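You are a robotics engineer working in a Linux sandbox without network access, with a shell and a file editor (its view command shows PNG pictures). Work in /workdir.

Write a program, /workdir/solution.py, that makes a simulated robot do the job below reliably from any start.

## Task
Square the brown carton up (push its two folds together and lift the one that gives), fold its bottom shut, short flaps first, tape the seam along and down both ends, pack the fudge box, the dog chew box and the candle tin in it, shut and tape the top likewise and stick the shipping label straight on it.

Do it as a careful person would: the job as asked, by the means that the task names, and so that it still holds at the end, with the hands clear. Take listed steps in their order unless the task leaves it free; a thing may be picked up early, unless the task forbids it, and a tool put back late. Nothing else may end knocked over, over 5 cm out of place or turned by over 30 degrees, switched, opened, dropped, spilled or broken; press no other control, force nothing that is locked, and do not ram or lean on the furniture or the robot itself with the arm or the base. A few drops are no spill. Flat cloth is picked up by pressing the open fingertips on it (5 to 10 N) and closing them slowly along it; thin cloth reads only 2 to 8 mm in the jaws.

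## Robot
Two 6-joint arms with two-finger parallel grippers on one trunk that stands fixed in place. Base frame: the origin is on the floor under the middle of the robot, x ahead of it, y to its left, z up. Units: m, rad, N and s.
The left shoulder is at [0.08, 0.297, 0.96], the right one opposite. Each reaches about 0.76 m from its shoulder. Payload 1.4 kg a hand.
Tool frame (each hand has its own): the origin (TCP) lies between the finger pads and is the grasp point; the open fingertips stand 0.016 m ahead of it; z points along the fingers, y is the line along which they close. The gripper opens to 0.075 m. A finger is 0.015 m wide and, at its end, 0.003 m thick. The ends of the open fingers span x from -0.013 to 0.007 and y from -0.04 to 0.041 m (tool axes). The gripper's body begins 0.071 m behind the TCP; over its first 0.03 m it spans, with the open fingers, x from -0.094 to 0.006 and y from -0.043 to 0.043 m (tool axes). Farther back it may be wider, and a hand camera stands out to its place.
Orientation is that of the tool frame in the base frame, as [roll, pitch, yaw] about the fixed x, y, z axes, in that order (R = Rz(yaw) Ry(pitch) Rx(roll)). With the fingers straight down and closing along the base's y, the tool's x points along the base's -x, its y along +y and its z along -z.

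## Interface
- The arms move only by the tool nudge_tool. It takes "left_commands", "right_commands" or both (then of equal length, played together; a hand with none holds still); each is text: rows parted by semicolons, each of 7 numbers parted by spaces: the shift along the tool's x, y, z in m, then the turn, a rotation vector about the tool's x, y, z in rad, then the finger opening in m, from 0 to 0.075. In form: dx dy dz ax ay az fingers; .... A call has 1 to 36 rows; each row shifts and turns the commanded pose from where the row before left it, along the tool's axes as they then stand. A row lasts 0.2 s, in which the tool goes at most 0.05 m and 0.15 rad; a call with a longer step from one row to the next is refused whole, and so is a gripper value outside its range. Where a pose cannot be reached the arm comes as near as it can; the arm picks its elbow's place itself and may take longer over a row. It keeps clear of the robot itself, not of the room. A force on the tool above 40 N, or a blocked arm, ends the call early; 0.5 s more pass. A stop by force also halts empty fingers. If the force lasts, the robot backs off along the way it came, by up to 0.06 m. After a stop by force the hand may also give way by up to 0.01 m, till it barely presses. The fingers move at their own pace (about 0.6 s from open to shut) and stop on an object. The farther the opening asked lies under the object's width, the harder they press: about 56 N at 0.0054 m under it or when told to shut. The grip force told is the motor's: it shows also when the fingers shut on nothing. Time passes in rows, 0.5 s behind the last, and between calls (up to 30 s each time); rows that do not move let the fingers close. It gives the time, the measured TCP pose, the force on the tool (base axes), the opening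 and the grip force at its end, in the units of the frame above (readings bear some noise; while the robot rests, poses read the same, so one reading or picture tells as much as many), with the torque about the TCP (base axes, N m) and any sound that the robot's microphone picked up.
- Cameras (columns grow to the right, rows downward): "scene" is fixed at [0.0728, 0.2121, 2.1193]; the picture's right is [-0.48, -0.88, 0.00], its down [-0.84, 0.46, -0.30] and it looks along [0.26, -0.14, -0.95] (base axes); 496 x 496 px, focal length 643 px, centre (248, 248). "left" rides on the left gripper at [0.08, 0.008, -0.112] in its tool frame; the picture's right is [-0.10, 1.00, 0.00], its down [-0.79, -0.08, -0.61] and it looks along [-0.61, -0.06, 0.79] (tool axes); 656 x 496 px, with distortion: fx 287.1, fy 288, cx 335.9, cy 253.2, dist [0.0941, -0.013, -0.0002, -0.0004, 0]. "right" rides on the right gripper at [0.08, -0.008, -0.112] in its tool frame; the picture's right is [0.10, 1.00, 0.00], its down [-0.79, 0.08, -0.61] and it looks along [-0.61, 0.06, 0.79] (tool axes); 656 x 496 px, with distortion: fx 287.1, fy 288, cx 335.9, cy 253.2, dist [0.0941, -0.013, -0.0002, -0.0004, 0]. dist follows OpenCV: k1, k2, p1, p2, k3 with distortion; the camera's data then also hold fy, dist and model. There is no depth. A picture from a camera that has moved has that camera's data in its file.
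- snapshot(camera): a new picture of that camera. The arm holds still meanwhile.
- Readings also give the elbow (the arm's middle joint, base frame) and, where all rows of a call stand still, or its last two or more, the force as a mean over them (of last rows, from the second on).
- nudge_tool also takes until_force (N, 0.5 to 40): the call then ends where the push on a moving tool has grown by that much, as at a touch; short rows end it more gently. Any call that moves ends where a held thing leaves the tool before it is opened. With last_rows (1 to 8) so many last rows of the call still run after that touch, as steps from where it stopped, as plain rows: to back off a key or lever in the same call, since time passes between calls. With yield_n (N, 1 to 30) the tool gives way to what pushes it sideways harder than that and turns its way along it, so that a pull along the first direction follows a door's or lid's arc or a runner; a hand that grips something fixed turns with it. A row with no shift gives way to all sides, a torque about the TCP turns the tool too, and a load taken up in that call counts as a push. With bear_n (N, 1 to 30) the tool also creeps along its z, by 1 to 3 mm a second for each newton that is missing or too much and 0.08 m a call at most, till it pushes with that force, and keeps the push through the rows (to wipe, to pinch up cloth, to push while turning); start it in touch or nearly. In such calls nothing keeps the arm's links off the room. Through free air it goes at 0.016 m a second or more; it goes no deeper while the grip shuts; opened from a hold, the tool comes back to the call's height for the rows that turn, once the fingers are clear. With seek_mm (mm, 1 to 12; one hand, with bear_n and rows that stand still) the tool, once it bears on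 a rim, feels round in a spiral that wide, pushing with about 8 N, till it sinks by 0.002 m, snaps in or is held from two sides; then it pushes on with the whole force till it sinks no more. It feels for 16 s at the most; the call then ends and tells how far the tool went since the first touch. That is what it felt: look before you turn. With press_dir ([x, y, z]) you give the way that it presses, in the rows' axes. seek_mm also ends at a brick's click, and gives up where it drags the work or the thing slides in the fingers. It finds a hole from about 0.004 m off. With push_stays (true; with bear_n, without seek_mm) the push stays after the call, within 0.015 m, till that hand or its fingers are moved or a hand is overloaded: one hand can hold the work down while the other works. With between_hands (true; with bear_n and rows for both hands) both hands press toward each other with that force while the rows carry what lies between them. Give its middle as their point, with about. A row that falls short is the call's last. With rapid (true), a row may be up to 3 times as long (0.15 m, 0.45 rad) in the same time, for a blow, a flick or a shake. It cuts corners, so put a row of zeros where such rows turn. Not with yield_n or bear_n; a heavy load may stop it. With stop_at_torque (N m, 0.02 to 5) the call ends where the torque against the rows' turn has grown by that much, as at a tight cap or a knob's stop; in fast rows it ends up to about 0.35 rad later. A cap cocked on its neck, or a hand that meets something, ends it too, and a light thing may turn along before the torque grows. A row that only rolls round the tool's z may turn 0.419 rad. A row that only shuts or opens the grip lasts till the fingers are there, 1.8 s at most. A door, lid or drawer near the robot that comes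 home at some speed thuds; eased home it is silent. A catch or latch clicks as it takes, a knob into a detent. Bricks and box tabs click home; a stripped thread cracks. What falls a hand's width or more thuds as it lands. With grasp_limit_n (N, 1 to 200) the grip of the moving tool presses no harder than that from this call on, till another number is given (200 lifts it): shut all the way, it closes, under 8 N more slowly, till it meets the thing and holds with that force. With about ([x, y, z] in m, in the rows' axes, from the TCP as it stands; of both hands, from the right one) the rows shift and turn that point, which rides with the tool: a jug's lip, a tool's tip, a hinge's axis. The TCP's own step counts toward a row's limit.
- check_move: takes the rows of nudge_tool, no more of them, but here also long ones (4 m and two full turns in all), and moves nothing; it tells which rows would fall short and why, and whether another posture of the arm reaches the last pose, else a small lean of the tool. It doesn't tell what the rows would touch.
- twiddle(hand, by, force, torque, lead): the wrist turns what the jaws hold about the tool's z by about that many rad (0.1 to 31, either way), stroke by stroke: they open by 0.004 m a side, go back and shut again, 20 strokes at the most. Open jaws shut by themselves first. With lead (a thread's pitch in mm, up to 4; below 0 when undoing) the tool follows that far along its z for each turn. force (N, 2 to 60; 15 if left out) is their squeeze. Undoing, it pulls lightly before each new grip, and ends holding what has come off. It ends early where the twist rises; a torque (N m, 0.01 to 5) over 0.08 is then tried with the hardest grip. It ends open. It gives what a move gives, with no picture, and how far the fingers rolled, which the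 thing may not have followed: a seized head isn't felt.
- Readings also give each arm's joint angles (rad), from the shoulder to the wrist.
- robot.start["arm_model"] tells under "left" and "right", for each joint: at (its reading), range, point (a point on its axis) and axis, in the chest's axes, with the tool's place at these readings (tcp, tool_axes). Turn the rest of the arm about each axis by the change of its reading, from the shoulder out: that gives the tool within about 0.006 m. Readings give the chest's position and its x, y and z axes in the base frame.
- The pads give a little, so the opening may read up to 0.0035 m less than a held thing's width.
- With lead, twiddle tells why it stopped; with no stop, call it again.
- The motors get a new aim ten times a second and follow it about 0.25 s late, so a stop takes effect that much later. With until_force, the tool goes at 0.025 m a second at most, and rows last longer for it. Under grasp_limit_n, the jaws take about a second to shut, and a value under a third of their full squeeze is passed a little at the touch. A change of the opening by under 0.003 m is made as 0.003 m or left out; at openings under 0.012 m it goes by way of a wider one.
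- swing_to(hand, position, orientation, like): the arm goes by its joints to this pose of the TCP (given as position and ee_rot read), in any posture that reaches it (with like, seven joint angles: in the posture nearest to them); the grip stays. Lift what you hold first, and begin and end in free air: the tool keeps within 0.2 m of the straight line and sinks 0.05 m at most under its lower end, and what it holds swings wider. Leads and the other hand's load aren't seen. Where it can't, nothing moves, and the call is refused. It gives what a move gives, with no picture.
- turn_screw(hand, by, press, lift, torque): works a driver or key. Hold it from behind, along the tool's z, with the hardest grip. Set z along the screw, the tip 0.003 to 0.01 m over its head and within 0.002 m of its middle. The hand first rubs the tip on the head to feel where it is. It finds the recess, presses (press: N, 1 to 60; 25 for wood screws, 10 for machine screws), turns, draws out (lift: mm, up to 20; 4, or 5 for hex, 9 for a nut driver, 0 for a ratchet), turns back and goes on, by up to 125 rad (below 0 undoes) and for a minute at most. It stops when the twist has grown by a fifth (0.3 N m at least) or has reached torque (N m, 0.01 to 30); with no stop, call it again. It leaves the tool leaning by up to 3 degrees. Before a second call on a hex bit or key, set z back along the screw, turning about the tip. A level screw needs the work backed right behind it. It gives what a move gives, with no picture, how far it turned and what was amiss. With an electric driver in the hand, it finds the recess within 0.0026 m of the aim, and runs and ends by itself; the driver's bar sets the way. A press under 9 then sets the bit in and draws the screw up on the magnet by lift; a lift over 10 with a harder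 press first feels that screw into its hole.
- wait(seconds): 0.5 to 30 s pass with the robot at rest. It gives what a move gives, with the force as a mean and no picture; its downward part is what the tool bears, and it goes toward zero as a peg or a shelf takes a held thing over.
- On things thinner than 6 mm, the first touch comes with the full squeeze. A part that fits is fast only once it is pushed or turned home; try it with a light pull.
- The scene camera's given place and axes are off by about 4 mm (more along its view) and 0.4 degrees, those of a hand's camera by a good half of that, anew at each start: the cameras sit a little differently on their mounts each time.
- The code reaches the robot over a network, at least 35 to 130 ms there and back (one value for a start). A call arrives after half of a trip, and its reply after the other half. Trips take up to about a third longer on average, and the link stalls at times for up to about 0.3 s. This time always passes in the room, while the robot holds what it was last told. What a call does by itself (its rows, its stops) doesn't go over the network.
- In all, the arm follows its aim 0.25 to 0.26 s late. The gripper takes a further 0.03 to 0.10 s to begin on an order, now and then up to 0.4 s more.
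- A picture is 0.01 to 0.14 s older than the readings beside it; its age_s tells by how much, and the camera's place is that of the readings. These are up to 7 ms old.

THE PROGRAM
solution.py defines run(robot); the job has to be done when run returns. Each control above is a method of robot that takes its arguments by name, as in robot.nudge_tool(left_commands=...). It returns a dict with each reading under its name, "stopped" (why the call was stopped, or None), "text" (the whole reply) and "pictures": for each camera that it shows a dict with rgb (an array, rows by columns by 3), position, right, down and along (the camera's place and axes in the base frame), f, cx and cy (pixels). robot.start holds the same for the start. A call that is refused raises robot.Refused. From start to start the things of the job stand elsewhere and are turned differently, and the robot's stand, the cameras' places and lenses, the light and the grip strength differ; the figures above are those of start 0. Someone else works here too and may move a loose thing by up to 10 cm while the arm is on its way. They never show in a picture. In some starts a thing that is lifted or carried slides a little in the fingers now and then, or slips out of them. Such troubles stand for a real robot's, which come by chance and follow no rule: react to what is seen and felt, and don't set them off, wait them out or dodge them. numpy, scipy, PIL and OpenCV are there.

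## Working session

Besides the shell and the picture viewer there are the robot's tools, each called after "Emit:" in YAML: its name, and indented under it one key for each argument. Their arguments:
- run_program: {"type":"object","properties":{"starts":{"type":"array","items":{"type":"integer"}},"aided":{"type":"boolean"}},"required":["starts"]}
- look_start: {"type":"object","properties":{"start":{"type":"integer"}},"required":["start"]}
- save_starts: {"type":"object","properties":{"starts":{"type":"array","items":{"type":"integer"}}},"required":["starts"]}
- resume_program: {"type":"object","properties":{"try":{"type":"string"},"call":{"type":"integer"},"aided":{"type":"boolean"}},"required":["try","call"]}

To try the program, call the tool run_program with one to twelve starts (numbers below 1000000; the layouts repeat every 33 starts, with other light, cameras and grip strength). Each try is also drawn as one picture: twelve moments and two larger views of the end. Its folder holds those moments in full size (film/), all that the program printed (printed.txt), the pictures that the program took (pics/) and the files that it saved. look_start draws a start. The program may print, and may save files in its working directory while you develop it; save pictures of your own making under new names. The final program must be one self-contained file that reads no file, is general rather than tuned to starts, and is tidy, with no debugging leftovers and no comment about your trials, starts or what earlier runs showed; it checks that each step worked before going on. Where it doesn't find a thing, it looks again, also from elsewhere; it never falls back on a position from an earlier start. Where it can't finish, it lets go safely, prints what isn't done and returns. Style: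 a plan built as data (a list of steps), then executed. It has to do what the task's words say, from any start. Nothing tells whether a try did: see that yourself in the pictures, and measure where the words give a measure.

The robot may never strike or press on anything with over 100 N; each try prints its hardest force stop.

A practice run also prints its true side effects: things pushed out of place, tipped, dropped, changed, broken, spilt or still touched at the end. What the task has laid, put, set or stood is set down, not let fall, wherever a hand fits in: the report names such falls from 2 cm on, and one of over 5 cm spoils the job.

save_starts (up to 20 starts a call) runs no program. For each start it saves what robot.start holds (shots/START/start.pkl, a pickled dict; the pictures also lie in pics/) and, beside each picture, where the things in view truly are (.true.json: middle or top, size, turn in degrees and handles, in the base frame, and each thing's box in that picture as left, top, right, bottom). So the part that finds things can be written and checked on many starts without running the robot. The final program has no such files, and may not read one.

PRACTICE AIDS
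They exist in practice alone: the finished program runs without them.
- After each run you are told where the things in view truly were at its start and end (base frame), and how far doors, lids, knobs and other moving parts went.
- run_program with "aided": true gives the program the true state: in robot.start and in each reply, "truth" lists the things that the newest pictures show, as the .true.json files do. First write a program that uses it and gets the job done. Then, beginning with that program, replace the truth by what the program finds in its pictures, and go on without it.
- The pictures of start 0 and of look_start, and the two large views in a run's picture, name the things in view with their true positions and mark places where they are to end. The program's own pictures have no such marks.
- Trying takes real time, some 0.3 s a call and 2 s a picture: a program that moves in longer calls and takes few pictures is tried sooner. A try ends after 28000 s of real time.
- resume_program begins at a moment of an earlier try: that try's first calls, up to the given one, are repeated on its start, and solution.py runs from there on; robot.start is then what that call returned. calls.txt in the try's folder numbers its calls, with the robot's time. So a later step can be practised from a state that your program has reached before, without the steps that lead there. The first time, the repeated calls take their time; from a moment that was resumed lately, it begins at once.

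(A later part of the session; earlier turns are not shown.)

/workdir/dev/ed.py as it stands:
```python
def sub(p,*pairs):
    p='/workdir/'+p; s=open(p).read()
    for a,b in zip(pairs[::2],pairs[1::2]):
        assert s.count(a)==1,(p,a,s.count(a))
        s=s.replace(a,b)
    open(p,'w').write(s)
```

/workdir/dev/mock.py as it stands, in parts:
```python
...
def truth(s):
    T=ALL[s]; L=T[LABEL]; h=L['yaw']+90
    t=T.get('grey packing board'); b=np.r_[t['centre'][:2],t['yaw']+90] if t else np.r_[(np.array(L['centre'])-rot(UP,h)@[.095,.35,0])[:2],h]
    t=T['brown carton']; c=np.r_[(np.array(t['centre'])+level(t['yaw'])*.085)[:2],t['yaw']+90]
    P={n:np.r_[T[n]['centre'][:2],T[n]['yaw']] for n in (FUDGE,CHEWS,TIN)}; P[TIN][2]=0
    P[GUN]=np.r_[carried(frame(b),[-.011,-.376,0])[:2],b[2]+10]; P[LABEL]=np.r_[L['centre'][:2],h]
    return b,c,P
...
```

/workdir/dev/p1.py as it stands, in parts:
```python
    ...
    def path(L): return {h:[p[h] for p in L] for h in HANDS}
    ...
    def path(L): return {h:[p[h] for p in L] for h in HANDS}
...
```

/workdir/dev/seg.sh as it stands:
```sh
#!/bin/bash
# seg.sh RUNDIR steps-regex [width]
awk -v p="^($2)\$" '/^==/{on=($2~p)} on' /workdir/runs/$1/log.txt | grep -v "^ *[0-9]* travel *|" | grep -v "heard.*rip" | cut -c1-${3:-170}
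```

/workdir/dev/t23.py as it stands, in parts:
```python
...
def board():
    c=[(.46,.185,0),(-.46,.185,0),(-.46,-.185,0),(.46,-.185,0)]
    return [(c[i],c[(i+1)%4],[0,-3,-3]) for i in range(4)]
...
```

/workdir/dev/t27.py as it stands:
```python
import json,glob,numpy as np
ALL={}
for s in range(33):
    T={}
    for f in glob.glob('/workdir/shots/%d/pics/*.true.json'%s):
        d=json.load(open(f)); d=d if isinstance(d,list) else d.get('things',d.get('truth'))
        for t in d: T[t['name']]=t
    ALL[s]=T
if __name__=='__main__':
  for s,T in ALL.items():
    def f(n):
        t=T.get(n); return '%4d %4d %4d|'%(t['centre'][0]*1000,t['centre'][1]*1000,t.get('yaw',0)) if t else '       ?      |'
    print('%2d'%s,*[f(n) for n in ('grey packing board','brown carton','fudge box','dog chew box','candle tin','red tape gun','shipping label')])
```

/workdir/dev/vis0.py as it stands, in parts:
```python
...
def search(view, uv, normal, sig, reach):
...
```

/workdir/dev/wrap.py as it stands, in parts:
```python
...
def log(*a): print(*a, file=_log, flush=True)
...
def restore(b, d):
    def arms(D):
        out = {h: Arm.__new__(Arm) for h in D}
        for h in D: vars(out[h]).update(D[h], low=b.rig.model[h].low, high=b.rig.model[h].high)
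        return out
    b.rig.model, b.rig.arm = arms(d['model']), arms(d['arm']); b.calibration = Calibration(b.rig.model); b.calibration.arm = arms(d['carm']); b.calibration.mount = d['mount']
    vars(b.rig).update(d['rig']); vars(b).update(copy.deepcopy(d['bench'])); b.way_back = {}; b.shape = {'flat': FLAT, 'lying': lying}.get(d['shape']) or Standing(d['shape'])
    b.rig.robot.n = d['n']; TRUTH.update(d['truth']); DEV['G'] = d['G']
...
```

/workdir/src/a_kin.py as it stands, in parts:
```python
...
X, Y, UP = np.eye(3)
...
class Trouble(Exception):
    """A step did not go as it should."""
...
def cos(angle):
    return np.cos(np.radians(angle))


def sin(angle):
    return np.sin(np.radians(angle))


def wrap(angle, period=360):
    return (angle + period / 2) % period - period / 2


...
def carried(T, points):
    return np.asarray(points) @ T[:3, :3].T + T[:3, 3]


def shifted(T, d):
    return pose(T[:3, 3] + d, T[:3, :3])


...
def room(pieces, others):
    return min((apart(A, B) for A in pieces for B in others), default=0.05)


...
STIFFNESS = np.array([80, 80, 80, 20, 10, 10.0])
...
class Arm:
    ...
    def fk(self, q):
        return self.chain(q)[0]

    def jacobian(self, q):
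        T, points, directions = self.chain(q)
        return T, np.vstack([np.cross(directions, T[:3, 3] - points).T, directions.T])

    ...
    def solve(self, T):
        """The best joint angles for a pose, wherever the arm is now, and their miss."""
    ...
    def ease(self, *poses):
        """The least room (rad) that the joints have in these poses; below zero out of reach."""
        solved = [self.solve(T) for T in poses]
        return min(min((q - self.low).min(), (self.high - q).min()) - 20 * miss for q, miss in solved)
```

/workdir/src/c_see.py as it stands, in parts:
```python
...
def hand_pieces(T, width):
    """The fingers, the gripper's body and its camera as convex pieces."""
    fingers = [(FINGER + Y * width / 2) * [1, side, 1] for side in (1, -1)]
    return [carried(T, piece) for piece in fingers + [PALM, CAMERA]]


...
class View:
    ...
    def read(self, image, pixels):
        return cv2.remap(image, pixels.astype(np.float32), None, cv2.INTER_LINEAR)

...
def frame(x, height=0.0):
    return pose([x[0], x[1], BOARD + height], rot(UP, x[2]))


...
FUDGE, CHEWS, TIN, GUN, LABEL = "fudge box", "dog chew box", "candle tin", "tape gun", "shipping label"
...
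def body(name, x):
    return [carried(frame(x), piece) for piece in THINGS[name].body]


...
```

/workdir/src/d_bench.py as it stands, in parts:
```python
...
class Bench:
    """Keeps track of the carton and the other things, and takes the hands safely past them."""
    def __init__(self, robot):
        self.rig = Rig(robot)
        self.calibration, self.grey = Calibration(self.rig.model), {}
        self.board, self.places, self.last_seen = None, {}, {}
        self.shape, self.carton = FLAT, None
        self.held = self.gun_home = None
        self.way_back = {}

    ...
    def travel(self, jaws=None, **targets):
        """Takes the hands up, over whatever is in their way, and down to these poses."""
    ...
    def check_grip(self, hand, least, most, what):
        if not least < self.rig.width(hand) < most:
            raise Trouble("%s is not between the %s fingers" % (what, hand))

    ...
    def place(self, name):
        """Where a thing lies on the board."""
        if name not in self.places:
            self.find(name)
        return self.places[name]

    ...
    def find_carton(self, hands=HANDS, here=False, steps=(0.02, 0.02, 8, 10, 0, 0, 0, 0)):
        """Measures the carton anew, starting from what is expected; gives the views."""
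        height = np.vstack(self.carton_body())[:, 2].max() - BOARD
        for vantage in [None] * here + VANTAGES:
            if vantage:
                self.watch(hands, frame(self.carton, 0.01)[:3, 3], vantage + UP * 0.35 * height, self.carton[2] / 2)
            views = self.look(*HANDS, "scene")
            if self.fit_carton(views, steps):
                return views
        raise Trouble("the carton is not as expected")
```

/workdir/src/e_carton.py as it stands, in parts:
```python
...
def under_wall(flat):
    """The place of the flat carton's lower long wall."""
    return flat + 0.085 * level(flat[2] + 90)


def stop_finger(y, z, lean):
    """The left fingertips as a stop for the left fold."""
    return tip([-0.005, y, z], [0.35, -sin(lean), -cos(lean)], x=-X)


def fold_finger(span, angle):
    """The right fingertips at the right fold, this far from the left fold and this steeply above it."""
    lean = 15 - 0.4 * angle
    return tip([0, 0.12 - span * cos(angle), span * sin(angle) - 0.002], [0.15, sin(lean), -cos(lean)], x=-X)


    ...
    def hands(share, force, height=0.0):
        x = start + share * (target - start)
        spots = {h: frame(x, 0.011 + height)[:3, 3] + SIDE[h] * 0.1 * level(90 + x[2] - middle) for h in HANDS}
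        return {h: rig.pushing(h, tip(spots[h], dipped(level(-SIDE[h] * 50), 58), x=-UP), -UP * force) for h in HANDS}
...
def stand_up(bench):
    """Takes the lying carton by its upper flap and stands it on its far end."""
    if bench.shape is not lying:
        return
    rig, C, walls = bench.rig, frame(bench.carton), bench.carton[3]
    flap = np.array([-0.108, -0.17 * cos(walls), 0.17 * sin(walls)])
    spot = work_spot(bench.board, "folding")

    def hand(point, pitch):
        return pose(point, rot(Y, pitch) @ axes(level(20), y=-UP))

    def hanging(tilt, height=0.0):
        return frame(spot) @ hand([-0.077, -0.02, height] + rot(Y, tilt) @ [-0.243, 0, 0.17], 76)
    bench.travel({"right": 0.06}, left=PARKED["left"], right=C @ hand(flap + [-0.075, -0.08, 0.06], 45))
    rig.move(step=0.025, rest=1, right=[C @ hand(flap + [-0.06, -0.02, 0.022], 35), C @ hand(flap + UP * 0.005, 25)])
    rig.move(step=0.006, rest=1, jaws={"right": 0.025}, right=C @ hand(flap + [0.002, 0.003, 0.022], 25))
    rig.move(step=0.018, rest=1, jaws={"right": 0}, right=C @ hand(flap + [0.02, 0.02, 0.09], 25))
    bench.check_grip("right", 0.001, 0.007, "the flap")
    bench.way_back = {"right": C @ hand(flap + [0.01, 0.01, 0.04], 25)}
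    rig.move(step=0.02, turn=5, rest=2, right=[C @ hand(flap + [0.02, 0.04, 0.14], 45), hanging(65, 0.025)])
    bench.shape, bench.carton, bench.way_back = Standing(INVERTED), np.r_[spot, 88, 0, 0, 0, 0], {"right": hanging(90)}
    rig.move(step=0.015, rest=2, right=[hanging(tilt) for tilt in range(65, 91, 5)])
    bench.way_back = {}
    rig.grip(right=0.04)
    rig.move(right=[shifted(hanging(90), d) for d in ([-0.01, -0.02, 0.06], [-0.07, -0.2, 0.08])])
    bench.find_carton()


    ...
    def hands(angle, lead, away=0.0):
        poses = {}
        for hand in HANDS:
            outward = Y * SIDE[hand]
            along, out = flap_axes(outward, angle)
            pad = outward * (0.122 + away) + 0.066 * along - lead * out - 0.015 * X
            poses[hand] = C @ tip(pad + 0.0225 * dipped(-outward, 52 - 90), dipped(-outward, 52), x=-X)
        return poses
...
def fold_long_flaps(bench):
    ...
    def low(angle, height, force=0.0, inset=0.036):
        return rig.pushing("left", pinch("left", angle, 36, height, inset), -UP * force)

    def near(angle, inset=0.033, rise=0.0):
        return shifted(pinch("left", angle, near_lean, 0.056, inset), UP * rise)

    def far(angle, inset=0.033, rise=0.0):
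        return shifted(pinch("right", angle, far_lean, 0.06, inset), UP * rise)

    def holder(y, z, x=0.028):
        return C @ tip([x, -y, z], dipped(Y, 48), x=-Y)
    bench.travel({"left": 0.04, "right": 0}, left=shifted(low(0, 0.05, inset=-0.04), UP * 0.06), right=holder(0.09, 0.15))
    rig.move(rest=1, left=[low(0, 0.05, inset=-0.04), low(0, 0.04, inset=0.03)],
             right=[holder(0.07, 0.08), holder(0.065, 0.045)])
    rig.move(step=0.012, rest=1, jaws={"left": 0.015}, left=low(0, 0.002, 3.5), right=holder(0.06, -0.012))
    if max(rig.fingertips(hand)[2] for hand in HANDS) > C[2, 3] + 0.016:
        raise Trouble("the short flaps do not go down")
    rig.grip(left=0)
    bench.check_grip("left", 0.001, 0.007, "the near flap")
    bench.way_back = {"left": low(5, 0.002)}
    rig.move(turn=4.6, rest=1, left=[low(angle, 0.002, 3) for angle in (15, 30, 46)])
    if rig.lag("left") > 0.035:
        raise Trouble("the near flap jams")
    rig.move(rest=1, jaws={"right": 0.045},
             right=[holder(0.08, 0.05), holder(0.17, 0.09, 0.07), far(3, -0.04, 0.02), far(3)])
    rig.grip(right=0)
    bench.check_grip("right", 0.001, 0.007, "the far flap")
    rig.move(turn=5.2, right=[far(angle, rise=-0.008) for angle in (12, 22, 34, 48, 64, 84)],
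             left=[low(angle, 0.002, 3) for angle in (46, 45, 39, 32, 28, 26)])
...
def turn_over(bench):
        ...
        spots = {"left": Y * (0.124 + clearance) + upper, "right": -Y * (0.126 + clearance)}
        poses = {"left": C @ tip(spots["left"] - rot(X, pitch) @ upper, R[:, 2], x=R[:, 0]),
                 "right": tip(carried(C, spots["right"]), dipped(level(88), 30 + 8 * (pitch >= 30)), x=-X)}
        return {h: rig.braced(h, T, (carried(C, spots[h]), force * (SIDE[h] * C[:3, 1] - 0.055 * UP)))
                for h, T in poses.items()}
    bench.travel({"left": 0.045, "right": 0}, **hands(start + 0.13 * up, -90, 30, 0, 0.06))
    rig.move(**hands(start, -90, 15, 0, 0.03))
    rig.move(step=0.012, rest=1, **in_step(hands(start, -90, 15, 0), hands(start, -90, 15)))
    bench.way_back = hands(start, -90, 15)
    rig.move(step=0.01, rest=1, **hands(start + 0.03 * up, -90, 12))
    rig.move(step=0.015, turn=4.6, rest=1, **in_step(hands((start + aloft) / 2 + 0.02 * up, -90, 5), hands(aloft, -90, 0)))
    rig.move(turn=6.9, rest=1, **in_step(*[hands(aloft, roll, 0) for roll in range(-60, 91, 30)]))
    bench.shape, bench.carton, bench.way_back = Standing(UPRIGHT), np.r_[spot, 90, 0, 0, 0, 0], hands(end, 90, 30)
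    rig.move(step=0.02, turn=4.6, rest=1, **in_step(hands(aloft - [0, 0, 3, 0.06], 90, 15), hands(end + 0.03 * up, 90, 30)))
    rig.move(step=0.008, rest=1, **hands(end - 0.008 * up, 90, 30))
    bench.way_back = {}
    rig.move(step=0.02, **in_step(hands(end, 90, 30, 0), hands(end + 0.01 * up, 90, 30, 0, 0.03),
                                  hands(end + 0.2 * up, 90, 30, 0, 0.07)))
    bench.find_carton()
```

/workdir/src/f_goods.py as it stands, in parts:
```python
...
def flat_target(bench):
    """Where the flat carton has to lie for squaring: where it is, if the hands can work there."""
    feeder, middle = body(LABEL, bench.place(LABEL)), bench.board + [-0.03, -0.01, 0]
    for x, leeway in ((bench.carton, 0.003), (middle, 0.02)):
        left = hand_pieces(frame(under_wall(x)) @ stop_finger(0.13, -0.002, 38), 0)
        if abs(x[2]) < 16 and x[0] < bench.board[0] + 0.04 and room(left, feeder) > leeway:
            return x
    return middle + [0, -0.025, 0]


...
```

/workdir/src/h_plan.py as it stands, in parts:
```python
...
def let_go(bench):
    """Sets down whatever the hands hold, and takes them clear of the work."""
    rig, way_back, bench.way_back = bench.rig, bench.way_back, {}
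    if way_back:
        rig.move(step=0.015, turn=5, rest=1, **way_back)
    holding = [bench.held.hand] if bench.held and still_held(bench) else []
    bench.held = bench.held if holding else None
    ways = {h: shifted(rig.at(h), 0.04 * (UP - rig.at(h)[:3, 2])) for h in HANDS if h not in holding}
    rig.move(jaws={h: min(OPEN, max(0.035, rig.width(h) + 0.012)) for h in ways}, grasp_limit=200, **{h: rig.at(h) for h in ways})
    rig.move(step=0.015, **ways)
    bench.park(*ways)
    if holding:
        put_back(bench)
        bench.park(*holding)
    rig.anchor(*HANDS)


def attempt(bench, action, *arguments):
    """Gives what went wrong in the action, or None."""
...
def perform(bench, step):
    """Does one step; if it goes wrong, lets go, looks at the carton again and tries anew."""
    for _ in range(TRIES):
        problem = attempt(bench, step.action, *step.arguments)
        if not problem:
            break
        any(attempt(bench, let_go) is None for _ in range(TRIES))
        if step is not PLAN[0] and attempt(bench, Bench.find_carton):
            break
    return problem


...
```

```bash
cd /workdir && cat dev/mock.py | head -120; cat src/c_see.py | sed -n 1,140p
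```

```text
from lib import *
from t27 import ALL
import h_plan, g_tape, f_goods, e_carton, d_bench, collections
NAME={FUDGE:FUDGE,CHEWS:CHEWS,TIN:TIN,GUN:'red tape gun',LABEL:LABEL}
def truth(s):
    T=ALL[s]; L=T[LABEL]; h=L['yaw']+90
    t=T.get('grey packing board'); b=np.r_[t['centre'][:2],t['yaw']+90] if t else np.r_[(np.array(L['centre'])-rot(UP,h)@[.095,.35,0])[:2],h]
    t=T['brown carton']; c=np.r_[(np.array(t['centre'])+level(t['yaw'])*.085)[:2],t['yaw']+90]
    P={n:np.r_[T[n]['centre'][:2],T[n]['yaw']] for n in (FUDGE,CHEWS,TIN)}; P[TIN][2]=0
    P[GUN]=np.r_[carried(frame(b),[-.011,-.376,0])[:2],b[2]+10]; P[LABEL]=np.r_[L['centre'][:2],h]
    return b,c,P
class Fake:
    Refused=KeyError
    def __init__(s): s.start=dict(S0); s.n=0; s.rows=0
    def nudge_tool(s,**k):
        s.n+=1; r=dict(B.rig.reply); r['stopped']=None; s.rows+=len(next(v for a,v in k.items() if 'comm' in a).split(';'))
        for h in HANDS:
            T=B.rig.sent[h]; q=np.zeros(7); q[JOINTS]=B.rig.goal[h]
            r[h+'_position']=T[:3,3]; r[h+'_ee_rot']=Rotation.from_matrix(T[:3,:3]).as_euler('xyz'); r[h+'_joint angles']=q; r[h+'_width']=B.rig.opening[h]
        return r
    def wait(s,seconds): return B.rig.reply
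REP=collections.OrderedDict(); STEP=['']; NP=[0]
def rep(kind,val):
    k=(STEP[0],kind); REP[k]=max(REP.get(k,-9e9),val)
def caller():
    import inspect
    return [f.function for f in inspect.stack(0)[2:8] if f.function not in('move','trace','grip','settle','roll','travel')][0]
_trace=Rig.trace; _j=Rig.joints
def slim(arm,q):
    T,p,_=arm.chain(q); ends=[*p[1:],carried(T,[-.044,0,-.11])]
    ball=np.vstack([.024*box(*[(-1,1)]*3),.04*np.eye(3),-.04*np.eye(3)])
    return [np.vstack([a+ball,b+ball]) for a,b in zip(ends,ends[1:])]
def trace(self,paths,step,turn):
    out=_trace(self,paths,step,turn); who=caller(); STEP[0]=CUR[0]+'.'+who if who!=CUR[0] else who
    for h in paths:
        d,a=gap(self.arm[h].fk(out[h][-1]),paths[h][-1])
        if who not in('watch','survey','park'):
            if d>.003: rep(h[0]+' short',d*1000)
            if a>4: rep(h[0]+' lean',a)
        elif d>.02 or a>15: rep(h[0]+' lean',a)
        dq=np.abs(np.diff(np.array([self.goal[h]]+out[h]),axis=0)).max()
        if dq>.45: rep(h[0]+' jump',dq*57)
    if not CHECK: return out
    n=len(next(iter(out.values()))); b=B.board if B.board is not None else TR[0]
    leaf=np.array([[b[0]+.225,b[1]+y,.74] for y in(-.35,.35)]+[[b[0]+.35,b[1]+y,1.0] for y in(-.35,.35)])
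    stand=box((-.2,.15),(-.5,.5),(.8,.88)); brd=box((.2,.9),(-1,1),(.7,BOARD))
    for k in list(range(1,n-1,2))+[n-1]:
        P={}
        for h in HANDS:
            q=out[h][k] if h in out else self.goal[h]; T=self.arm[h].fk(q)
            P[h]=hand_pieces(T,self.opening[h] or .02*(h=='right' and bool(B.held)))+slim(self.arm[h],q)
            if h=='right' and B.held and B.held.name==GUN and who!='carry' and who!='pick' and who!='set_down': P[h]+=B.load(h,T)
        d=room(P['left'][2:9],P['right'][2:9])
        if d<.03: rep('arms',-d*1000)
        for h in out:
            for nm,O in [('leaf',[leaf]),('stand',[stand])]+[(nm[:3],body(nm,x)) for nm,x in B.places.items() if nm!=HELD[0] and not(nm==GUN and bool(B.held)) and not (nm==LABEL and who=='stick_label')]:
                d=room(P[h][:4]+P[h][5:],O)
                if d<.004: rep(h[0]+'-'+nm,-d*1000)
            if room(P[h][2:4]+P[h][5:9],[brd])<.004: rep(h[0]+'-board',0)
            if who in('watch','park','survey','pick','carry','pack','take_gun','put_back') or 'travel' in [f.function for f in __import__('inspect').stack(0)[1:4]]:
                d=room(P[h][2*(who=='pack'):4]+P[h][5:],B.carton_body()[who=='pack':])
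                if d<.004: rep(h[0]+'-carton',-d*1000)
    return out
Rig.trace=trace
def first_sight(self,shot): return TR[0],TR[1]
Bench.first_sight=first_sight
def shoot(self,c): NP[0]+=1
Bench.shoot=shoot
class NV:
    def share(s,*a): return 0
Bench.look=lambda s,*c:[shoot(s,x) or NV() for x in c]
def survey(self):
    try: _survey(self)
    except AttributeError: pass
    self.board,self.carton,self.places=TR[0],TR[1],{k:v.copy() for k,v in TR[2].items()}
_survey=Bench.survey
Bench.spot=lambda s,n,v:True; Bench.fit_carton=lambda s,v,st:True; Bench.check_grip=lambda *a:None; f_goods.still_held=lambda b:True; Rig.anchor=lambda *a:None; Rig.joints=lambda s,h:s.goal[h] if h in s.goal else _j(s,h); Rig.lag=lambda *a:0
def is_packed(bench,name):
    bench.watch([GOODS[name].hand],carried(frame(bench.carton),[0,GOODS[name].berth[1],.04]),(-.04,.1,.32)); return True
f_goods.is_packed=is_packed; g_tape.tape_cover=lambda b,v:[1]; g_tape.climb=lambda v,s,x,st:x; g_tape.refine=lambda v,s,x,*a,**k:Fit(x,0,1)
HELD=[None]; CUR=['']; MOVES=[]
_pick=pick
def pick2(b,n,*a): HELD[0]=n; return _pick(b,n,*a)
f_goods.pick=g_tape.pick=pick2
_carry=carry
def carry2(b,n,g,t): MOVES.append('%s %d'%(n[:3],np.linalg.norm((t-b.places[n])[:2])*1000)); return _carry(b,n,g,t)
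f_goods.carry=g_tape.carry=carry2
_drag=drag
def drag2(b,t): MOVES.append('drag'); _drag(b,t)
f_goods.drag=drag2
def go(s,upto=99,check=True):
    global B,TR,CHECK
    CHECK=check; TR=truth(s); B=Bench(Fake()); REP.clear(); MOVES.clear(); NP[0]=0; t0=time.time()
    for st in PLAN[:upto]:
        CUR[0]=st.action.__name__; HELD[0]=None
        try: (survey if st is PLAN[0] else st.action)(B,*st.arguments)
        except Trouble as e: print('  TROUBLE',st.words,e); break
    by=collections.OrderedDict()
    for (a,k),v in REP.items(): by.setdefault(a,[]).append('%s %d'%(k,abs(v)))
    print(s,'b',(TR[0][:2]*1000).astype(int),'calls',B.rig.robot.n,'rows',B.rig.robot.rows,'pics',NP[0],'t%d'%(time.time()-t0),MOVES,' | '.join(a+': '+', '.join(v) for a,v in by.items()),flush=True)
if __name__=='__main__':
    for s in eval(sys.argv[1]): go(s,*[eval(a) for a in sys.argv[2:]])
from b_rig import *


# ---------------------------------------------------------------- pictures

TINTS = {"tan": (0.19, 0.29, 0.12, 2.6), "pink": (0.42, -0.12, 0.16, 2.0), "yellow": (0.15, 0.85, 0.15, 1.7),
         "teal": (-0.40, 0.02, 0.14, 2.0), "red": (0.85, 0.07, 0.2, 2.0)}
FINGER = np.array([[0.002, 0, 0.017], [-0.004, 0.002, 0.017], [0.002, 0.016, -0.058],
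                   [-0.06, 0, -0.06], [-0.06, 0.016, -0.07]])
PALM = box((-0.094, 0.006), (-0.043, 0.043), (-0.101, -0.071))
CAMERA = box((0.0, 0.096), (-0.016, 0.016), (-0.128, -0.1))


def hand_pieces(T, width):
    """The fingers, the gripper's body and its camera as convex pieces."""
    fingers = [(FINGER + Y * width / 2) * [1, side, 1] for side in (1, -1)]
    return [carried(T, piece) for piece in fingers + [PALM, CAMERA]]


def link_pieces(arm, q):
    """The arm from the shoulder to the gripper as convex pieces."""
    T, points, _ = arm.chain(q)
    ends = [*points[1:], carried(T, [-0.044, 0, -0.11])]
    ball = np.vstack([0.034 * box(*[(-1, 1)] * 3), 0.055 * np.eye(3), -0.055 * np.eye(3)])
    return [np.vstack([a + ball, b + ball]) for a, b in zip(ends, ends[1:])]


class View:
    """A picture freed of lens distortion, kept as lightness and two colour ratios."""

    def __init__(self, picture, grey=None):
        R = np.column_stack([picture["right"], picture["down"], picture["along"]])
        self.place = pose(picture["position"], Rotation.from_matrix(R).as_matrix())
        self.K = np.array([[picture["f"], 0, picture["cx"] - 0.5],
                           [0, picture.get("fy", picture["f"]), picture["cy"] - 0.5], [0, 0, 1]])
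        dist = np.array(picture.get("dist", np.zeros(5)))
        rgb = cv2.undistort(cv2.GaussianBlur(picture["rgb"].astype(np.float32), (0, 0), 0.6), self.K, dist)
        self.free = (cv2.undistort(np.ones(rgb.shape[:2], np.float32), self.K, dist) > 0.99).astype(np.uint8)
        self.glare = rgb[..., 0] > 243
        r, g, b = np.log(rgb + 10).transpose(2, 0, 1)
        self.light, tint = (r + g + b) / 3, np.dstack([r - g, g - b])
        if grey is None:
            grey, bright = np.array([0, 0.06]), tint[(self.light > 4.5) & (self.light < 5.45)]
            for radius in (0.15, 0.08, 0.05):
                grey = np.median(bright[np.linalg.norm(bright - grey, axis=1) < radius], axis=0)
        self.grey, self.tint, self.maps = grey, tint - grey.astype(np.float32), {}

    def project(self, points):
        Q = (points - self.place[:3, 3]) @ self.place[:3, :3] @ self.K.T
        return np.clip(Q[..., :2] / np.maximum(Q[..., 2:], 0.01), -4000, 4000)

    def cover(self, pieces):
        """The pixels that these convex pieces cover."""
        mask = np.zeros_like(self.free)
        for piece in pieces:
            cv2.fillConvexPoly(mask, cv2.convexHull((self.project(piece) * 8).astype(np.int32)), 1, shift=3)
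        return mask

    def without(self, pieces, before=None):
        """The same view with these pieces left out, or those of them that are nearer than a point."""
        eye, view = self.place[:3, 3], copy.copy(self)
        depth = np.inf if before is None else np.linalg.norm(before - eye)
        pieces = [p for p in pieces
                  if ((p - eye) @ self.place[:3, 2]).min() > 0.015 and np.linalg.norm(p.mean(0) - eye) < depth]
        view.free = self.free & (1 - cv2.dilate(self.cover(pieces), np.ones((9, 9), np.uint8)))
        return view

    def like(self, colour):
        """From 1 where a pixel has this colour to -1 where it has not."""
        if colour not in self.maps:
            if colour == "grey":
                score = -self.like("tan")
            elif colour == "brown":
                smooth = cv2.GaussianBlur(self.tint, (0, 0), 0.9)
                unlike_wood = np.maximum(smooth @ np.float32([59, -32]), 12 * smooth[..., 1] - 5)
                glaring = np.where(self.glare, 16 * smooth[..., 1] - 1.5, -1)
                score = np.maximum(np.minimum(self.like("tan"), unlike_wood), glaring)
            elif colour == "white":
                score = np.minimum((self.light - np.percentile(self.light, 99.8) + 0.2) * 6,
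                                   (0.22 - np.linalg.norm(self.tint, axis=2)) * 10)
            else:
                a, b, leeway, most = TINTS[colour]
                size = np.hypot(a, b)
                share = self.tint @ np.float32([a, b]) / size ** 2
                off = np.abs(self.tint @ np.float32([-b, a])) / size
                score = np.minimum(np.minimum(2 * share - 1, 2 * (most - share)), 3 * (1 - off / leeway))
            self.maps[colour] = np.clip(score, -1, 1).astype(np.float32)
        return self.maps[colour]

    def read(self, image, pixels):
        return cv2.remap(image, pixels.astype(np.float32), None, cv2.INTER_LINEAR)

    def share(self, colour, points):
        """The share of these points, as far as they are in sight, that has the colour."""
        pixels = self.project(points)[None]
        seen = self.read(self.free, pixels) > 0
        return (self.read(self.like(colour), pixels)[seen] > 0).sum() / max(seen.sum(), 1)


# ---------------------------------------------------------------- fitting shapes to pictures
# A shape maps its parameters (x, y, heading and more) to convex pieces, listed by their colour.

def scan(views, shape, height, band, centre, reach, headings):
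    """The place and heading at which the shape's outline from above best fits the views."""
    cell = 0.004
    extent = max(np.abs(p[:, :2]).max() for pieces in shape([0, 0, 45]).values() for p in pieces) * 1.42 + band
    half, span = int(extent / cell), int(reach / cell)
    line = np.arange(-half - span, half + span + 1) * cell
    grid = np.dstack([*np.meshgrid(centre[0] + line, centre[1] + line), np.full((len(line),) * 2, BOARD + height)])
    pixels = [v.project(grid) for v in views]
    maps = {c: sum(v.read(v.like(c) * v.free, p) for v, p in zip(views, pixels)) for c in shape([0, 0, 0])}
    disc = cv2.getStructuringElement(cv2.MORPH_ELLIPSE, (2 * int(band / cell) + 1,) * 2)
    found = []
    for heading in headings:
        score = 0
        for colour, pieces in shape([0, 0, heading]).items():
            mask = np.zeros((2 * half + 1,) * 2, np.float32)
            for piece in pieces:
                cv2.fillConvexPoly(mask, cv2.convexHull(np.round(piece[:, :2] / cell + half).astype(np.int32)), 1)
            inner, outer = mask - cv2.erode(mask, disc), cv2.dilate(mask, disc) - mask
            score = score + cv2.matchTemplate(maps[colour], inner / inner.sum() - outer / outer.sum(), cv2.TM_CCORR)
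        _, best, _, (i, j) = cv2.minMaxLoc(score)
        found.append((best, centre[0] + (i - span) * cell, centre[1] + (j - span) * cell, heading))
    return np.array(max(found)[1:])


def climb(views, shape, x, steps):
    """Varies the parameters by these steps, and then finer ones, till the shape covers its colours best."""
    maps = [{c: v.like(c) * v.free for c in shape(x)} for v in views]

    def score(x):
        return sum(np.sum(m[c], where=v.cover(pieces).view(bool))
                   for c, pieces in shape(x).items() for v, m in zip(views, maps))
    best = score(x)
    for scale in (1, 0.5, 0.25, 0.125):
        for _ in range(12):
            start = x
            for d in np.diag(steps)[np.nonzero(steps)] * scale:
                best, x = max([(best, x), (score(x + d), x + d), (score(x - d), x - d)], key=lambda s: s[0])
            if x is start:
```

```bash
cd /workdir/dev && cat > t57.py <<'E'
from mock import *
out=[]
for s in range(33):
    b,c,P=truth(s); out.append('%d: b%d,%d c%d,%d,%d'%(s,*(b[:2]*1000),*(c[:2]*1000),wrap(c[2],180)))
print(' | '.join(out))
A=MODEL['right']
for x in (.37,.43,.47,.52):
  for y in (-.19,-.11,-.03,.02):
    C=frame(under_wall(np.array([x,y,0]))); T=C@fold_finger(.39,28); q,m=A.solve(T); F,J=A.jacobian(q); f=20*np.array([0,-cos(28),sin(28)]); p=carried(F,.016*UP)
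    dq=J.T@np.r_[f,np.cross(p-F[:3,3],f)]/STIFFNESS
    print(x,y,'ease %.2f'%A.ease(T,C@fold_finger(.3,33.5)),'dq',np.round(dq*100).astype(int),'lag',np.round((A.fk(q+dq)[:3,3]-F[:3,3])*1000).astype(int))
E
python3 t57.py
```

```text
0: b500,-64 c475,-63,1 | 1: b500,10 c473,61,-4 | 2: b450,-40 c533,-28,3 | 3: b403,-75 c377,-75,1 | 4: b453,-33 c427,-33,1 | 5: b404,-28 c378,-28,1 | 6: b493,-130 c469,-130,0 | 7: b550,-40 c525,-40,0 | 8: b447,-142 c413,-122,12 | 9: b499,30 c474,30,1 | 10: b550,-40 c525,-40,0 | 11: b450,-90 c425,-90,0 | 12: b550,-168 c525,-167,1 | 13: b495,-16 c468,-15,-1 | 14: b450,-140 c425,-140,0 | 15: b548,-145 c523,-145,0 | 16: b399,-52 c372,-51,1 | 17: b450,-90 c438,-105,4 | 18: b454,0 c428,0,1 | 19: b550,-40 c536,-3,5 | 20: b450,-140 c425,-140,0 | 21: b500,-190 c475,-190,0 | 22: b506,-148 c480,-147,1 | 23: b500,10 c475,9,0 | 24: b453,-41 c518,-42,-5 | 25: b450,-140 c425,-140,0 | 26: b447,-94 c468,-86,-1 | 27: b453,-172 c428,-171,1 | 28: b500,-39 c475,-40,0 | 29: b456,-24 c429,-24,1 | 30: b457,-3 c431,-3,1 | 31: b449,-168 c471,-121,87 | 32: b546,-41 c521,-41,0
0.37 -0.19 ease 0.43 dq [-7 -4 -4 -3 31 -7] lag [  2 -77  26]
0.37 -0.11 ease 0.45 dq [-7 -3 -2  3 31 -7] lag [  3 -75  20]
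0.37 -0.03 ease 0.42 dq [-7 -3 -1  8 28 -7] lag [  5 -75  16]
0.37 0.02 ease 0.35 dq [-7 -4  0 10 27 -7] lag [  6 -75  15]
0.43 -0.19 ease 0.36 dq [-8 -4 -4 -2 31 -7] lag [ -1 -86  30]
0.43 -0.11 ease 0.38 dq [-8 -4 -2  2 31 -7] lag [  3 -84  25]
0.43 -0.03 ease 0.30 dq [-8 -4 -1  7 29 -7] lag [  6 -84  21]
0.43 0.02 ease 0.19 dq [-8 -4 -1  9 28 -7] lag [  9 -84  21]
0.47 -0.19 ease 0.28 dq [-9 -5 -3 -2 31 -7] lag [ -3 -92  33]
0.47 -0.11 ease 0.29 dq [-9 -5 -2  2 31 -7] lag [  2 -91  28]
0.47 -0.03 ease 0.16 dq [-9 -5 -2  6 29 -7] lag [  7 -91  26]
0.47 0.02 ease -0.08 dq [-9 -5 -1  8 28 -7] lag [ 10 -91  25]
0.52 -0.19 ease 0.07 dq [-10  -5  -3  -2  31  -7] lag [  -7 -101   37]
0.52 -0.11 ease 0.04 dq [-10  -5  -2   2  31  -7] lag [   0 -101   33]
0.52 -0.03 ease -0.33 dq [-10  -5  -2   6  30  -7] lag [   6 -100   31]
0.52 0.02 ease -0.64 dq [-10  -5  -2   7  29  -7] lag [ 11 -99  30]
```

```bash
cd /workdir && python3 - <<'E'
import sys; sys.path.insert(0,'dev')
from ed import sub
sub('src/f_goods.py','''    feeder, middle = body(LABEL, bench.place(LABEL)), bench.board + [-0.03, -0.01, 0]
    for x, leeway in ((bench.carton, 0.003), (middle, 0.02)):
        left = hand_pieces(frame(under_wall(x)) @ stop_finger(0.13, -0.002, 38), 0)
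        if abs(x[2]) < 16 and x[0] < bench.board[0] + 0.04 and room(left, feeder) > leeway:
            return x
''','''    feeder = body(LABEL, bench.place(LABEL))
    middle = bench.board + [np.clip(0.44 - bench.board[0], -0.08, -0.03), -0.01, 0]
    for x, leeway, ease in ((bench.carton, 0.003, 0.08), (middle, 0.02, 0.2)):
        C = frame(under_wall(x))
        if abs(x[2]) < 16 and x[0] < min(0.5, bench.board[0] + 0.04) and bench.rig.ease("right", C @ fold_finger(0.3, 33)) > ease \\
                and room(hand_pieces(C @ stop_finger(0.13, -0.002, 38), 0), feeder) > leeway:
            return x
''')
E
dev/seg.sh 097_start24 "5|6" 240 | head -60; for s in 17 20 22; do dev/seg.sh 097_start$s "6" 240 | head -7; done
```

```text
== 5 fold the short bottom flaps
   85 fold_s |l e2,-1,-4 w45 z1007 |r e1,1,3 w45 z1015
   86 fold_s lb=57 rb=59 |l e0,11,6 w45 z982 |r e1,-8,5 w45 z981
   87 fold_s C[343,-81,884 y-88 t90] lb=112 rb=116 |l e3,-5,15 w44 z922 |r e1,1,14 w45 z921
   88 fold_s C[342,-81,884 y-88 t90] lb=57 rb=60 |l e1,0,-6 w45 z1030 |r e0,0,-2 w45 z1034
  #11 carton 427,-77,2,90,60,2,63,-1 s0.65 d0.4 err 0,0,-1,0,3,2,3,-1
   92 END t174 cpu1
== 6 fold the long bottom flaps
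   93 travel bt=1 |l e1,1,-3 w40 z1042 |r e-2,1,0 w0 z1085
   94 fold_l |l e0,2,-3 w40 z972 |r e1,1,1 w0 z981
   95 fold_l C[343,-80,884 y-88 t90] lb=90 rb=98 |l e9,-9,17 w15 z939 |r e4,3,7 w0 z930
   96 fold_l C[346,-80,884 y-89 t90] fb=-1 lb=82 bt=2 ft=-1 W=91 |l e8,-9,17 w3 z939
   97 fold_l C[374,-78,895 y-91 t95] bb=-1 fb=23 lb=84 bt=15 W=92 |l e36,-4,25 w3 z946
  TROUBLE the near flap jams
   98 let_go C[339,-84,884 y-91 t90] fb=5 lb=81 rb=97 bt=2 ft=0 |l e2,-5,3 w3 z940
   99 let_go C[351,-86,884 y-91 t90] ft=-1 |l e-2,-2,1 w35 z942 |r e-1,1,0 w35 z930
   100 let_go C[345,-44,926 y-91 t96] fb=2 lb=80 |l e-2,4,-13 w35 z989 |r e-1,0,-1 w35 z998
   101 travel C[336,426,885 y-6 t93] fb=-5 lb=57 rb=59 bt=3 ft=0 rt=1 W=89 |l e5,-1,-3 w75 z1062 |r e-1,-1,2 w75 z1067
  #12 carton FAIL 594,-104,-51,94,60,-1,62,-3 s0.03 d2.3 err 251,-615,-135,5,3,5,3,-2
  #13 carton FAIL 668,-537,-68,21,60,0,63,-1 s0.29 d8.7 err 325,-1048,-152,-68,3,6,3,0
  #14 carton FAIL 447,-301,-18,173,50,3,63,-2 s0.11 d5.4 err 104,-813,-102,84,-7,9,3,-1
  TROUBLE the carton is not as expected
   115 END t204 cpu2
== 6 fold the long bottom flaps
   86 fold_l |l e-4,1,0 w40 z975 |r e3,-2,-1 w0 z979
   87 fold_l lb=88 rb=96 |l e5,-7,17 w15 z939 |r e6,2,8 w0 z931
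   88 fold_l C[348,-76,884 y-89 t90] bb=-1 |l e5,-7,17 w3 z939
   89 fold_l C[351,-80,884 y-90 t90] fb=41 lb=89 bt=3 W=90 |l e6,-7,16 w3 z939
   90 fold_l C[350,-79,884 y-90 t90] rb=86 |r e3,1,2 w45 z997
   91 fold_l C[352,-80,885 y-90 t90] bb=2 |r e3,0,2 w3 z997
== 6 fold the long bottom flaps
   86 fold_l |l e-2,1,-1 w40 z974 |r e0,-2,2 w0 z983
   87 fold_l lb=86 rb=96 |l e5,-7,18 w15 z940 |r e3,0,7 w0 z931
   88 fold_l fb=-1 lb=87 bt=2 |l e5,-7,16 w3 z939
   89 fold_l C[342,-75,884 y-90 t90] fb=41 lb=89 W=90 |l e5,-7,16 w3 z939
   90 fold_l C[340,-74,884 y-90 t90] rb=86 |r e0,1,4 w46 z999
   91 fold_l C[341,-74,884 y-90 t90] bb=2 |r e1,1,4 w3 z998
== 6 fold the long bottom flaps
   86 fold_l |l e-3,1,-1 w40 z974 |r e1,-1,1 w0 z981
   87 fold_l C[349,-71,884 y-90 t90] lb=88 rb=100 ft=0 |l e5,-7,18 w15 z940 |r e5,2,4 w0 z927
   88 fold_l C[350,-71,884 y-90 t90] fb=-1 lb=89 bt=2 |l e5,-7,17 w3 z939
   89 fold_l C[353,-75,884 y-91 t90] fb=41 lb=90 rb=99 bt=3 W=90 |l e6,-7,17 w3 z940
   90 fold_l C[352,-75,884 y-91 t90] fb=42 rb=87 |r e1,0,-1 w45 z994
   91 fold_l bb=3 bt=2 |r e2,-1,0 w3 z995
```

```bash
cd /workdir && python3 - <<'E'
import sys; sys.path.insert(0,'dev')
from ed import sub
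sub('src/d_bench.py','self.way_back = {}','self.way_back = []')
sub('src/h_plan.py','''    rig, way_back, bench.way_back = bench.rig, bench.way_back, {}
    if way_back:
        rig.move(step=0.015, turn=5, rest=1, **way_back)
''','''    rig, way_back, bench.way_back = bench.rig, bench.way_back, []
    for move in way_back:
        rig.move(step=0.015, turn=5, rest=1, **move)
''','''attempt(bench, Bench.find_carton):''','''attempt(bench, Bench.find_carton_anew):''')
sub('src/d_bench.py','''        raise Trouble("the carton is not as expected")
''','''        raise Trouble("the carton is not as expected")

    def find_carton_anew(self):
        """Measures the carton and its flaps after a mishap."""
        self.find_carton(steps=(0.03, 0.03, 12, 10, 20, 20, 20, 20))
''')
s=open('src/e_carton.py').read()
s=s.replace('bench.way_back = {"right": C @ hand(flap + [0.01, 0.01, 0.04], 25)}','bench.way_back = [{"right": C @ hand(flap + [0.01, 0.01, 0.04], 25)}]')
s=s.replace('{"right": hanging(90)}','[{"right": hanging(90)}]').replace('bench.way_back = {}','bench.way_back = []')
s=s.replace('bench.way_back = hands(start, -90, 15)','bench.way_back = [hands(start, -90, 15)]').replace('0, 0, 0, 0], hands(end, 90, 30)','0, 0, 0, 0], [hands(end, 90, 30)]')
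open('src/e_carton.py','w').write(s)
sub('src/e_carton.py','''    bench.travel({"left": 0.04, "right": 0}, left=shifted(low(0, 0.05, inset=-0.04), UP * 0.06), right=holder(0.09, 0.15))
    rig.move(rest=1, left=[low(0, 0.05, inset=-0.04), low(0, 0.04, inset=0.03)],
             right=[holder(0.07, 0.08), holder(0.065, 0.045)])
    rig.move(step=0.012, rest=1, jaws={"left": 0.015}, left=low(0, 0.002, 3.5), right=holder(0.06, -0.012))
''','''    now = np.clip(bench.carton[5], -15, 20)
    bench.travel({"left": 0.04, "right": 0}, left=shifted(low(now, 0.05, inset=-0.04), UP * 0.06), right=holder(0.09, 0.15))
    rig.move(rest=1, left=[low(now, 0.05, inset=-0.04), low(now, 0.04, inset=0.03)],
             right=[holder(0.07, 0.08), holder(0.065, 0.045)])
    rig.move(step=0.012, rest=1, jaws={"left": 0.015}, left=low(max(now, 0), 0.002, 3.5), right=holder(0.06, -0.012))
''','''    bench.check_grip("left", 0.001, 0.007, "the near flap")
    bench.way_back = {"left": low(5, 0.002)}
''','''    bench.way_back = [{"left": low(-25, 0.002)}, {"left": low(-25, 0.04), "jaws": {"left": 0.015}}]
    bench.check_grip("left", 0.001, 0.007, "the near flap")
''')
E
sed -i 's/b.way_back = {}/b.way_back = []/' dev/wrap.py; grep -n way_back src/*.py | cut -c1-170; dev/mk.sh 097_start24 6 7 "['all']"
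```

```text
src/d_bench.py:23:        self.way_back = []
src/e_carton.py:136:    bench.way_back = [{"right": C @ hand(flap + [0.01, 0.01, 0.04], 25)}]
src/e_carton.py:138:    bench.shape, bench.carton, bench.way_back = Standing(INVERTED), np.r_[spot, 88, 0, 0, 0, 0], [{"right": hanging(90)}]
src/e_carton.py:140:    bench.way_back = []
src/e_carton.py:204:    bench.way_back = [{"left": low(-25, 0.002)}, {"left": low(-25, 0.04), "jaws": {"left": 0.015}}]
src/e_carton.py:215:    bench.way_back = []
src/e_carton.py:301:    bench.way_back = [hands(start, -90, 15)]
src/e_carton.py:305:    bench.shape, bench.carton, bench.way_back = Standing(UPRIGHT), np.r_[spot, 90, 0, 0, 0, 0], [hands(end, 90, 30)]
src/e_carton.py:308:    bench.way_back = []
src/h_plan.py:34:    rig, way_back, bench.way_back = bench.rig, bench.way_back, []
src/h_plan.py:35:    for move in way_back:
097_start24 call 92
1837 lines
```

Emit:
resume_program:
  try: "097_start24"
  call: 92
  aided: true

```text
start 24: the program ran to its end; ended at 208 s after 24 calls; force stops 0; side effects: none; picture: runs/098_start24/film.png
truly, at the start (base frame, m): brown carton middle [0.526, 0.042, 0.75], turned -95.0 degrees; fudge box middle [0.302, 0.251, 0.766], turned -171.0 degrees; brown carton inside top [0.482, 0.045, 0.836], turned -95.0 degrees; dog chew box middle [0.433, 0.309, 0.768], turned -156.0 degrees; candle tin middle [0.285, 0.007, 0.768], turned 33.0 degrees; shipping label middle [0.543, 0.311, 0.823], turned -89.0 degrees; brown carton back bottom flap middle [0.418, -0.12, 0.76], turned to 0.0 degrees (shut 90.0, open 0.0); brown carton right bottom flap middle [0.419, -0.155, 0.753], turned to -0.0 degrees (shut 90.0, open 0.0); brown carton front bottom flap middle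 [0.433, 0.05, 0.75], turned to 0.0 degrees (shut 90.0, open 0.0); grey packing board middle [0.453, -0.041, 0.744], turned -89.0 degrees; brown carton left bottom flap middle [0.44, 0.084, 0.757], turned to 0.0 degrees (shut 90.0, open 0.0); brown carton back wall middle [0.512, -0.128, 0.76], turned to 178.0 degrees (shut 90.0, open 0.0); label feeder middle [0.569, 0.311, 0.785], turned -89.0 degrees; brown carton left wall middle [0.529, 0.077, 0.757], turned to 2.0 degrees (shut 90.0, open 0.0); brown carton back top flap middle [0.605, -0.136, 0.76], turned to 0.0 degrees (shut 90.0, open 0.0); brown carton front top flap middle [0.62, 0.034, 0.75], turned to 0.0 degrees (shut 90.0, open 0.0)
truly, at the end (base frame, m): brown carton middle [0.289, 0.399, 0.884], turned -15.0 degrees; fudge box middle [0.302, 0.251, 0.766], turned -171.0 degrees; dog chew box middle [0.432, 0.31, 0.768], turned -157.0 degrees; candle tin middle [0.325, -0.337, 0.768], turned 32.0 degrees; shipping label middle [0.543, 0.311, 0.823], turned -89.0 degrees; red tape gun middle [0.447, -0.417, 0.777], turned 11.0 degrees; brown carton front bottom flap middle [0.29, 0.401, 0.978], turned to -3.4 degrees (shut 90.0, open 0.0); grey packing board middle [0.453, -0.041, 0.744], turned -89.0 degrees; brown carton right bottom flap middle [0.395, 0.465, 0.949], turned to 59.0 degrees (shut 90.0, open 0.0); label feeder middle [0.569, 0.311, 0.785], turned -89.0 degrees; brown carton right wall middle [0.43, 0.453, 0.88], turned to 89.3 degrees (shut 90.0, open 0.0); brown carton front top flap middle [0.288, 0.395, 0.791], turned to -0.7 degrees (shut 90.0, open 0.0); brown carton right top flap middle [0.428, 0.449, 0.79], turned to 1.2 degrees (shut 90.0, open 0.0); carton leaflet middle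 [0.769, -0.001, 0.873], turned -93.0 degrees
truly, parts that move: brown carton back bottom flap turns from 90 (shut) to 0 (open) degrees: 0 at the start, -7.4 to 11.1 on the way, -1.4 at the end; brown carton right bottom flap turns from 90 (shut) to 0 (open) degrees: -0 at the start, -0 to 115.5 on the way, 59 at the end; brown carton front bottom flap turns from 90 (shut) to 0 (open) degrees: 0 at the start, -19.6 to 23.9 on the way, -3.4 at the end; brown carton left bottom flap turns from 90 (shut) to 0 (open) degrees: 0 at the start, 0 to 111.9 on the way, 50.8 at the end; brown carton back wall turns from 90 (shut) to 0 (open) degrees: 178 at the start, 45 to 178 on the way, 90.7 at the end; brown carton left wall turns from 90 (shut) to 0 (open) degrees: 2 at the start, 2 to 135 on the way, 89.3 at the end; brown carton back top flap turns from 90 (shut) to 0 (open) degrees: 0 at the start, 0 to 15.4 on the way, 2.7 at the end; brown carton front top flap turns from 90 (shut) to 0 (open) degrees: 0 at the start, -3.1 to 2.5 on the way, -0.7 at the end
Stopped, since the near flap jams. Not done: fold the long bottom flaps; press them flat; turn the carton for taping; tape the bottom; turn the carton back; turn the carton over; pack the fudge box; pack the dog chew box; pack the candle tin; fold the short top flaps; fold the long top flaps; press them flat; turn the carton for taping; tape the top; put the tape gun back; stick the label on; clear the hands.
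```

```bash
cd /workdir && dev/seg.sh 098_start24 "6|7" 240 | head -30; ls runs/098_start24 runs/098_start24/film
```

```text
== 6 fold the long bottom flaps
   93 travel C[342,-81,884 y-88 t90] G[447,-417,777 y11 t0] L[543,311,823 y-89 t0] Fu[302,251,766 y-171 t0] Do[433,309,768 y-156 t0] Ti[325,-337,768 y32 t0] bb=1 fb=0 lb=57 rb=60 bt=1 ft=0 lt=0 rt=0 W=90 |l e1,1,-3 w40 z1042 |r e0,1,1 w0 z1
   94 fold_l |l e0,2,-3 w40 z972 |r e0,1,-2 w0 z978
   95 fold_l C[342,-80,884 y-88 t90] lb=91 rb=96 |l e9,-8,17 w15 z939 |r e3,4,9 w0 z932
   96 fold_l C[346,-80,884 y-89 t90] lb=82 ft=-1 W=91 |l e8,-8,17 w3 z939
   97 fold_l C[373,-78,893 y-92 t94] bb=-1 fb=24 lb=84 bt=15 W=92 |l e35,-3,24 w3 z945
  TROUBLE the near flap jams
   98 let_go C[338,-84,885 y-89 t87] fb=-20 lb=71 rb=101 bt=2 ft=-3 W=88 |l e-4,-3,4 w3 z941
   99 let_go C[321,-70,889 y-87 t90] bb=-2 fb=-17 lb=67 rb=100 ft=0 W=92 |l e-9,7,-21 w15 z949
   100 let_go C[327,-70,889 y-87 t90] fb=-16 lb=66 rb=97 |l e-3,1,-3 w35 z946 |r e0,4,2 w35 z935
   101 let_go C[322,-18,910 y-87 t83] fb=-9 lb=54 rb=59 W=90 |l e-5,5,-16 w35 z995 |r e-2,2,1 w35 z1003
   102 travel C[289,399,884 y-15 t93] Do[432,310,768 y-157 t0] bb=-1 fb=-3 lb=51 bt=3 ft=-1 W=89 |l e0,-2,-2 w75 z1063 |r e2,1,1 w75 z1066
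  #0 carton FAIL 819,-63,-62,177,180,162,178,179 s0.05 d2.3 err 510,-545,-137,88,129,165,119,181
   109 travel rt=1 |l e-3,2,2 w75 z1104 |r e2,2,-3 w75 z1100
  #1 carton FAIL 708,-563,-77,15,0,-52,83,43 s0.19 d48.9 err 399,-1045,-153,-75,-51,-48,24,44
  #2 carton FAIL 448,-377,-31,166,171,1,71,21 s0.05 d5.9 err 139,-859,-106,77,120,4,12,22
  TROUBLE the carton is not as expected
   116 END t207 cpu4
runs/098_start24:
106l.png
107r.png
108s.png
110l.png
111r.png
112s.png
114l.png
115r.png
116s.png
calls.txt
ck.pkl
film
film.png
log.txt
looks.pkl
pics
printed.txt
solution.py

runs/098_start24/film:
00_0s.png
01_12s.png
02_34s.png
03_50s.png
04_80s.png
05_95s.png
06_127s.png
07_143s.png
08_171s.png
09_184s.png
10_205s.png
11_208s.png
```

```bash
cd /workdir && cat > dev/t58.py <<'E'
import glob,re,sys
for D in sorted(glob.glob('/workdir/runs/09[37]_*')+[d for a in sys.argv[1:] for d in glob.glob('/workdir/runs/%s*'%a)]):
    st={}; out=[]; on=False; k=0
    for l in open(D+'/log.txt'):
        if l.startswith('=='): on=l.split()[1] in('6','16'); top=l.split()[1]=='16'; k=0; out.append('|') if on else 0
        for a,b in re.findall(r' (\w+)=(-?\d+)',l): st[a]=int(b)
        m=re.search(r'\|l e([-\d,]+) w(\d+) z(\d+)',l)
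        if on and 'fold_l' in l and m and k<4:
            k+=1
            if k>1: out.append('%s/W%s(%s z%s)'%(st.get('lt' if top else 'lb'),st.get('W'),m.group(1),m.group(3)) if k<4 else '->%s n%s'%(st.get('lt' if top else 'lb'),st.get('bt' if top else 'fb')))
    if out: print(D.split('/')[-1],*out)
E
python3 dev/t58.py
```

```text
093_start10 | 86/W90(6,-6,18 z939) 81/W90(6,-6,17 z939) ->87 n39 | 85/W90(7,-8,15 z856) 78/W90(5,-9,14 z856) ->87 n40
093_start13 | 86/W88(9,-6,19 z940) 88/W88(9,-7,18 z939) ->87 n18 | 86/W90(11,-9,16 z857) 80/W90(9,-10,15 z856) ->88 n41
093_start14 | 88/W88(8,-8,18 z939) 88/W88(8,-8,17 z939) ->89 n40 | 87/W90(10,-10,14 z855) 82/W90(9,-10,13 z855) ->89 n42
093_start33 | 88/W88(5,-6,18 z939) 88/W88(6,-7,18 z939) ->89 n41
093_start4 | 87/W89(7,-8,19 z940) 85/W89(6,-8,18 z940) ->88 n41 | 85/W90(9,-6,16 z857) 78/W90(7,-7,15 z857) ->86 n39
093_start40 | 84/W90(9,-6,19 z941) 78/W90(9,-6,19 z941) ->80 n12
093_start5 | 85/W89(8,-8,17 z939) 86/W88(7,-8,17 z939) ->86 n20 | 84/W90(6,-9,15 z856) 78/W90(5,-9,15 z856) ->85 n38
093_start9 | 85/W88(6,-7,19 z940) 86/W88(6,-7,19 z940) ->88 n41 | 85/W90(8,-9,15 z856) 76/W90(7,-9,14 z855) ->82 n25
097_start15 | 85/W88(4,-5,17 z939) 86/W88(3,-6,16 z938) ->89 n43
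097_start16 | 84/W88(8,-8,17 z940) 85/W88(7,-9,17 z939) ->88 n41
097_start17 | 88/W88(5,-7,17 z939) 88/W88(5,-7,17 z939) ->89 n41
097_start18 | 88/W88(6,-7,16 z938) 88/W88(6,-7,16 z938) ->89 n41
097_start20 | 86/W88(5,-7,18 z940) 87/W88(5,-7,16 z939) ->89 n41
097_start21 | 89/W88(6,-8,17 z940) 89/W88(6,-8,17 z940) ->90 n41
097_start22 | 88/W88(5,-7,18 z940) 89/W88(5,-7,17 z939) ->90 n41
097_start23 | 87/W88(7,-8,18 z940) 88/W88(7,-8,17 z939) ->90 n41
097_start24 | 90/W90(9,-9,17 z939) 82/W91(8,-9,17 z939) ->84 n23
097_start26 | 86/W88(6,-8,17 z939) 87/W88(6,-8,16 z939) ->89 n41
097_start29 | 86/W88(4,-5,17 z939) 84/W89(5,-5,17 z939) ->88 n41
```

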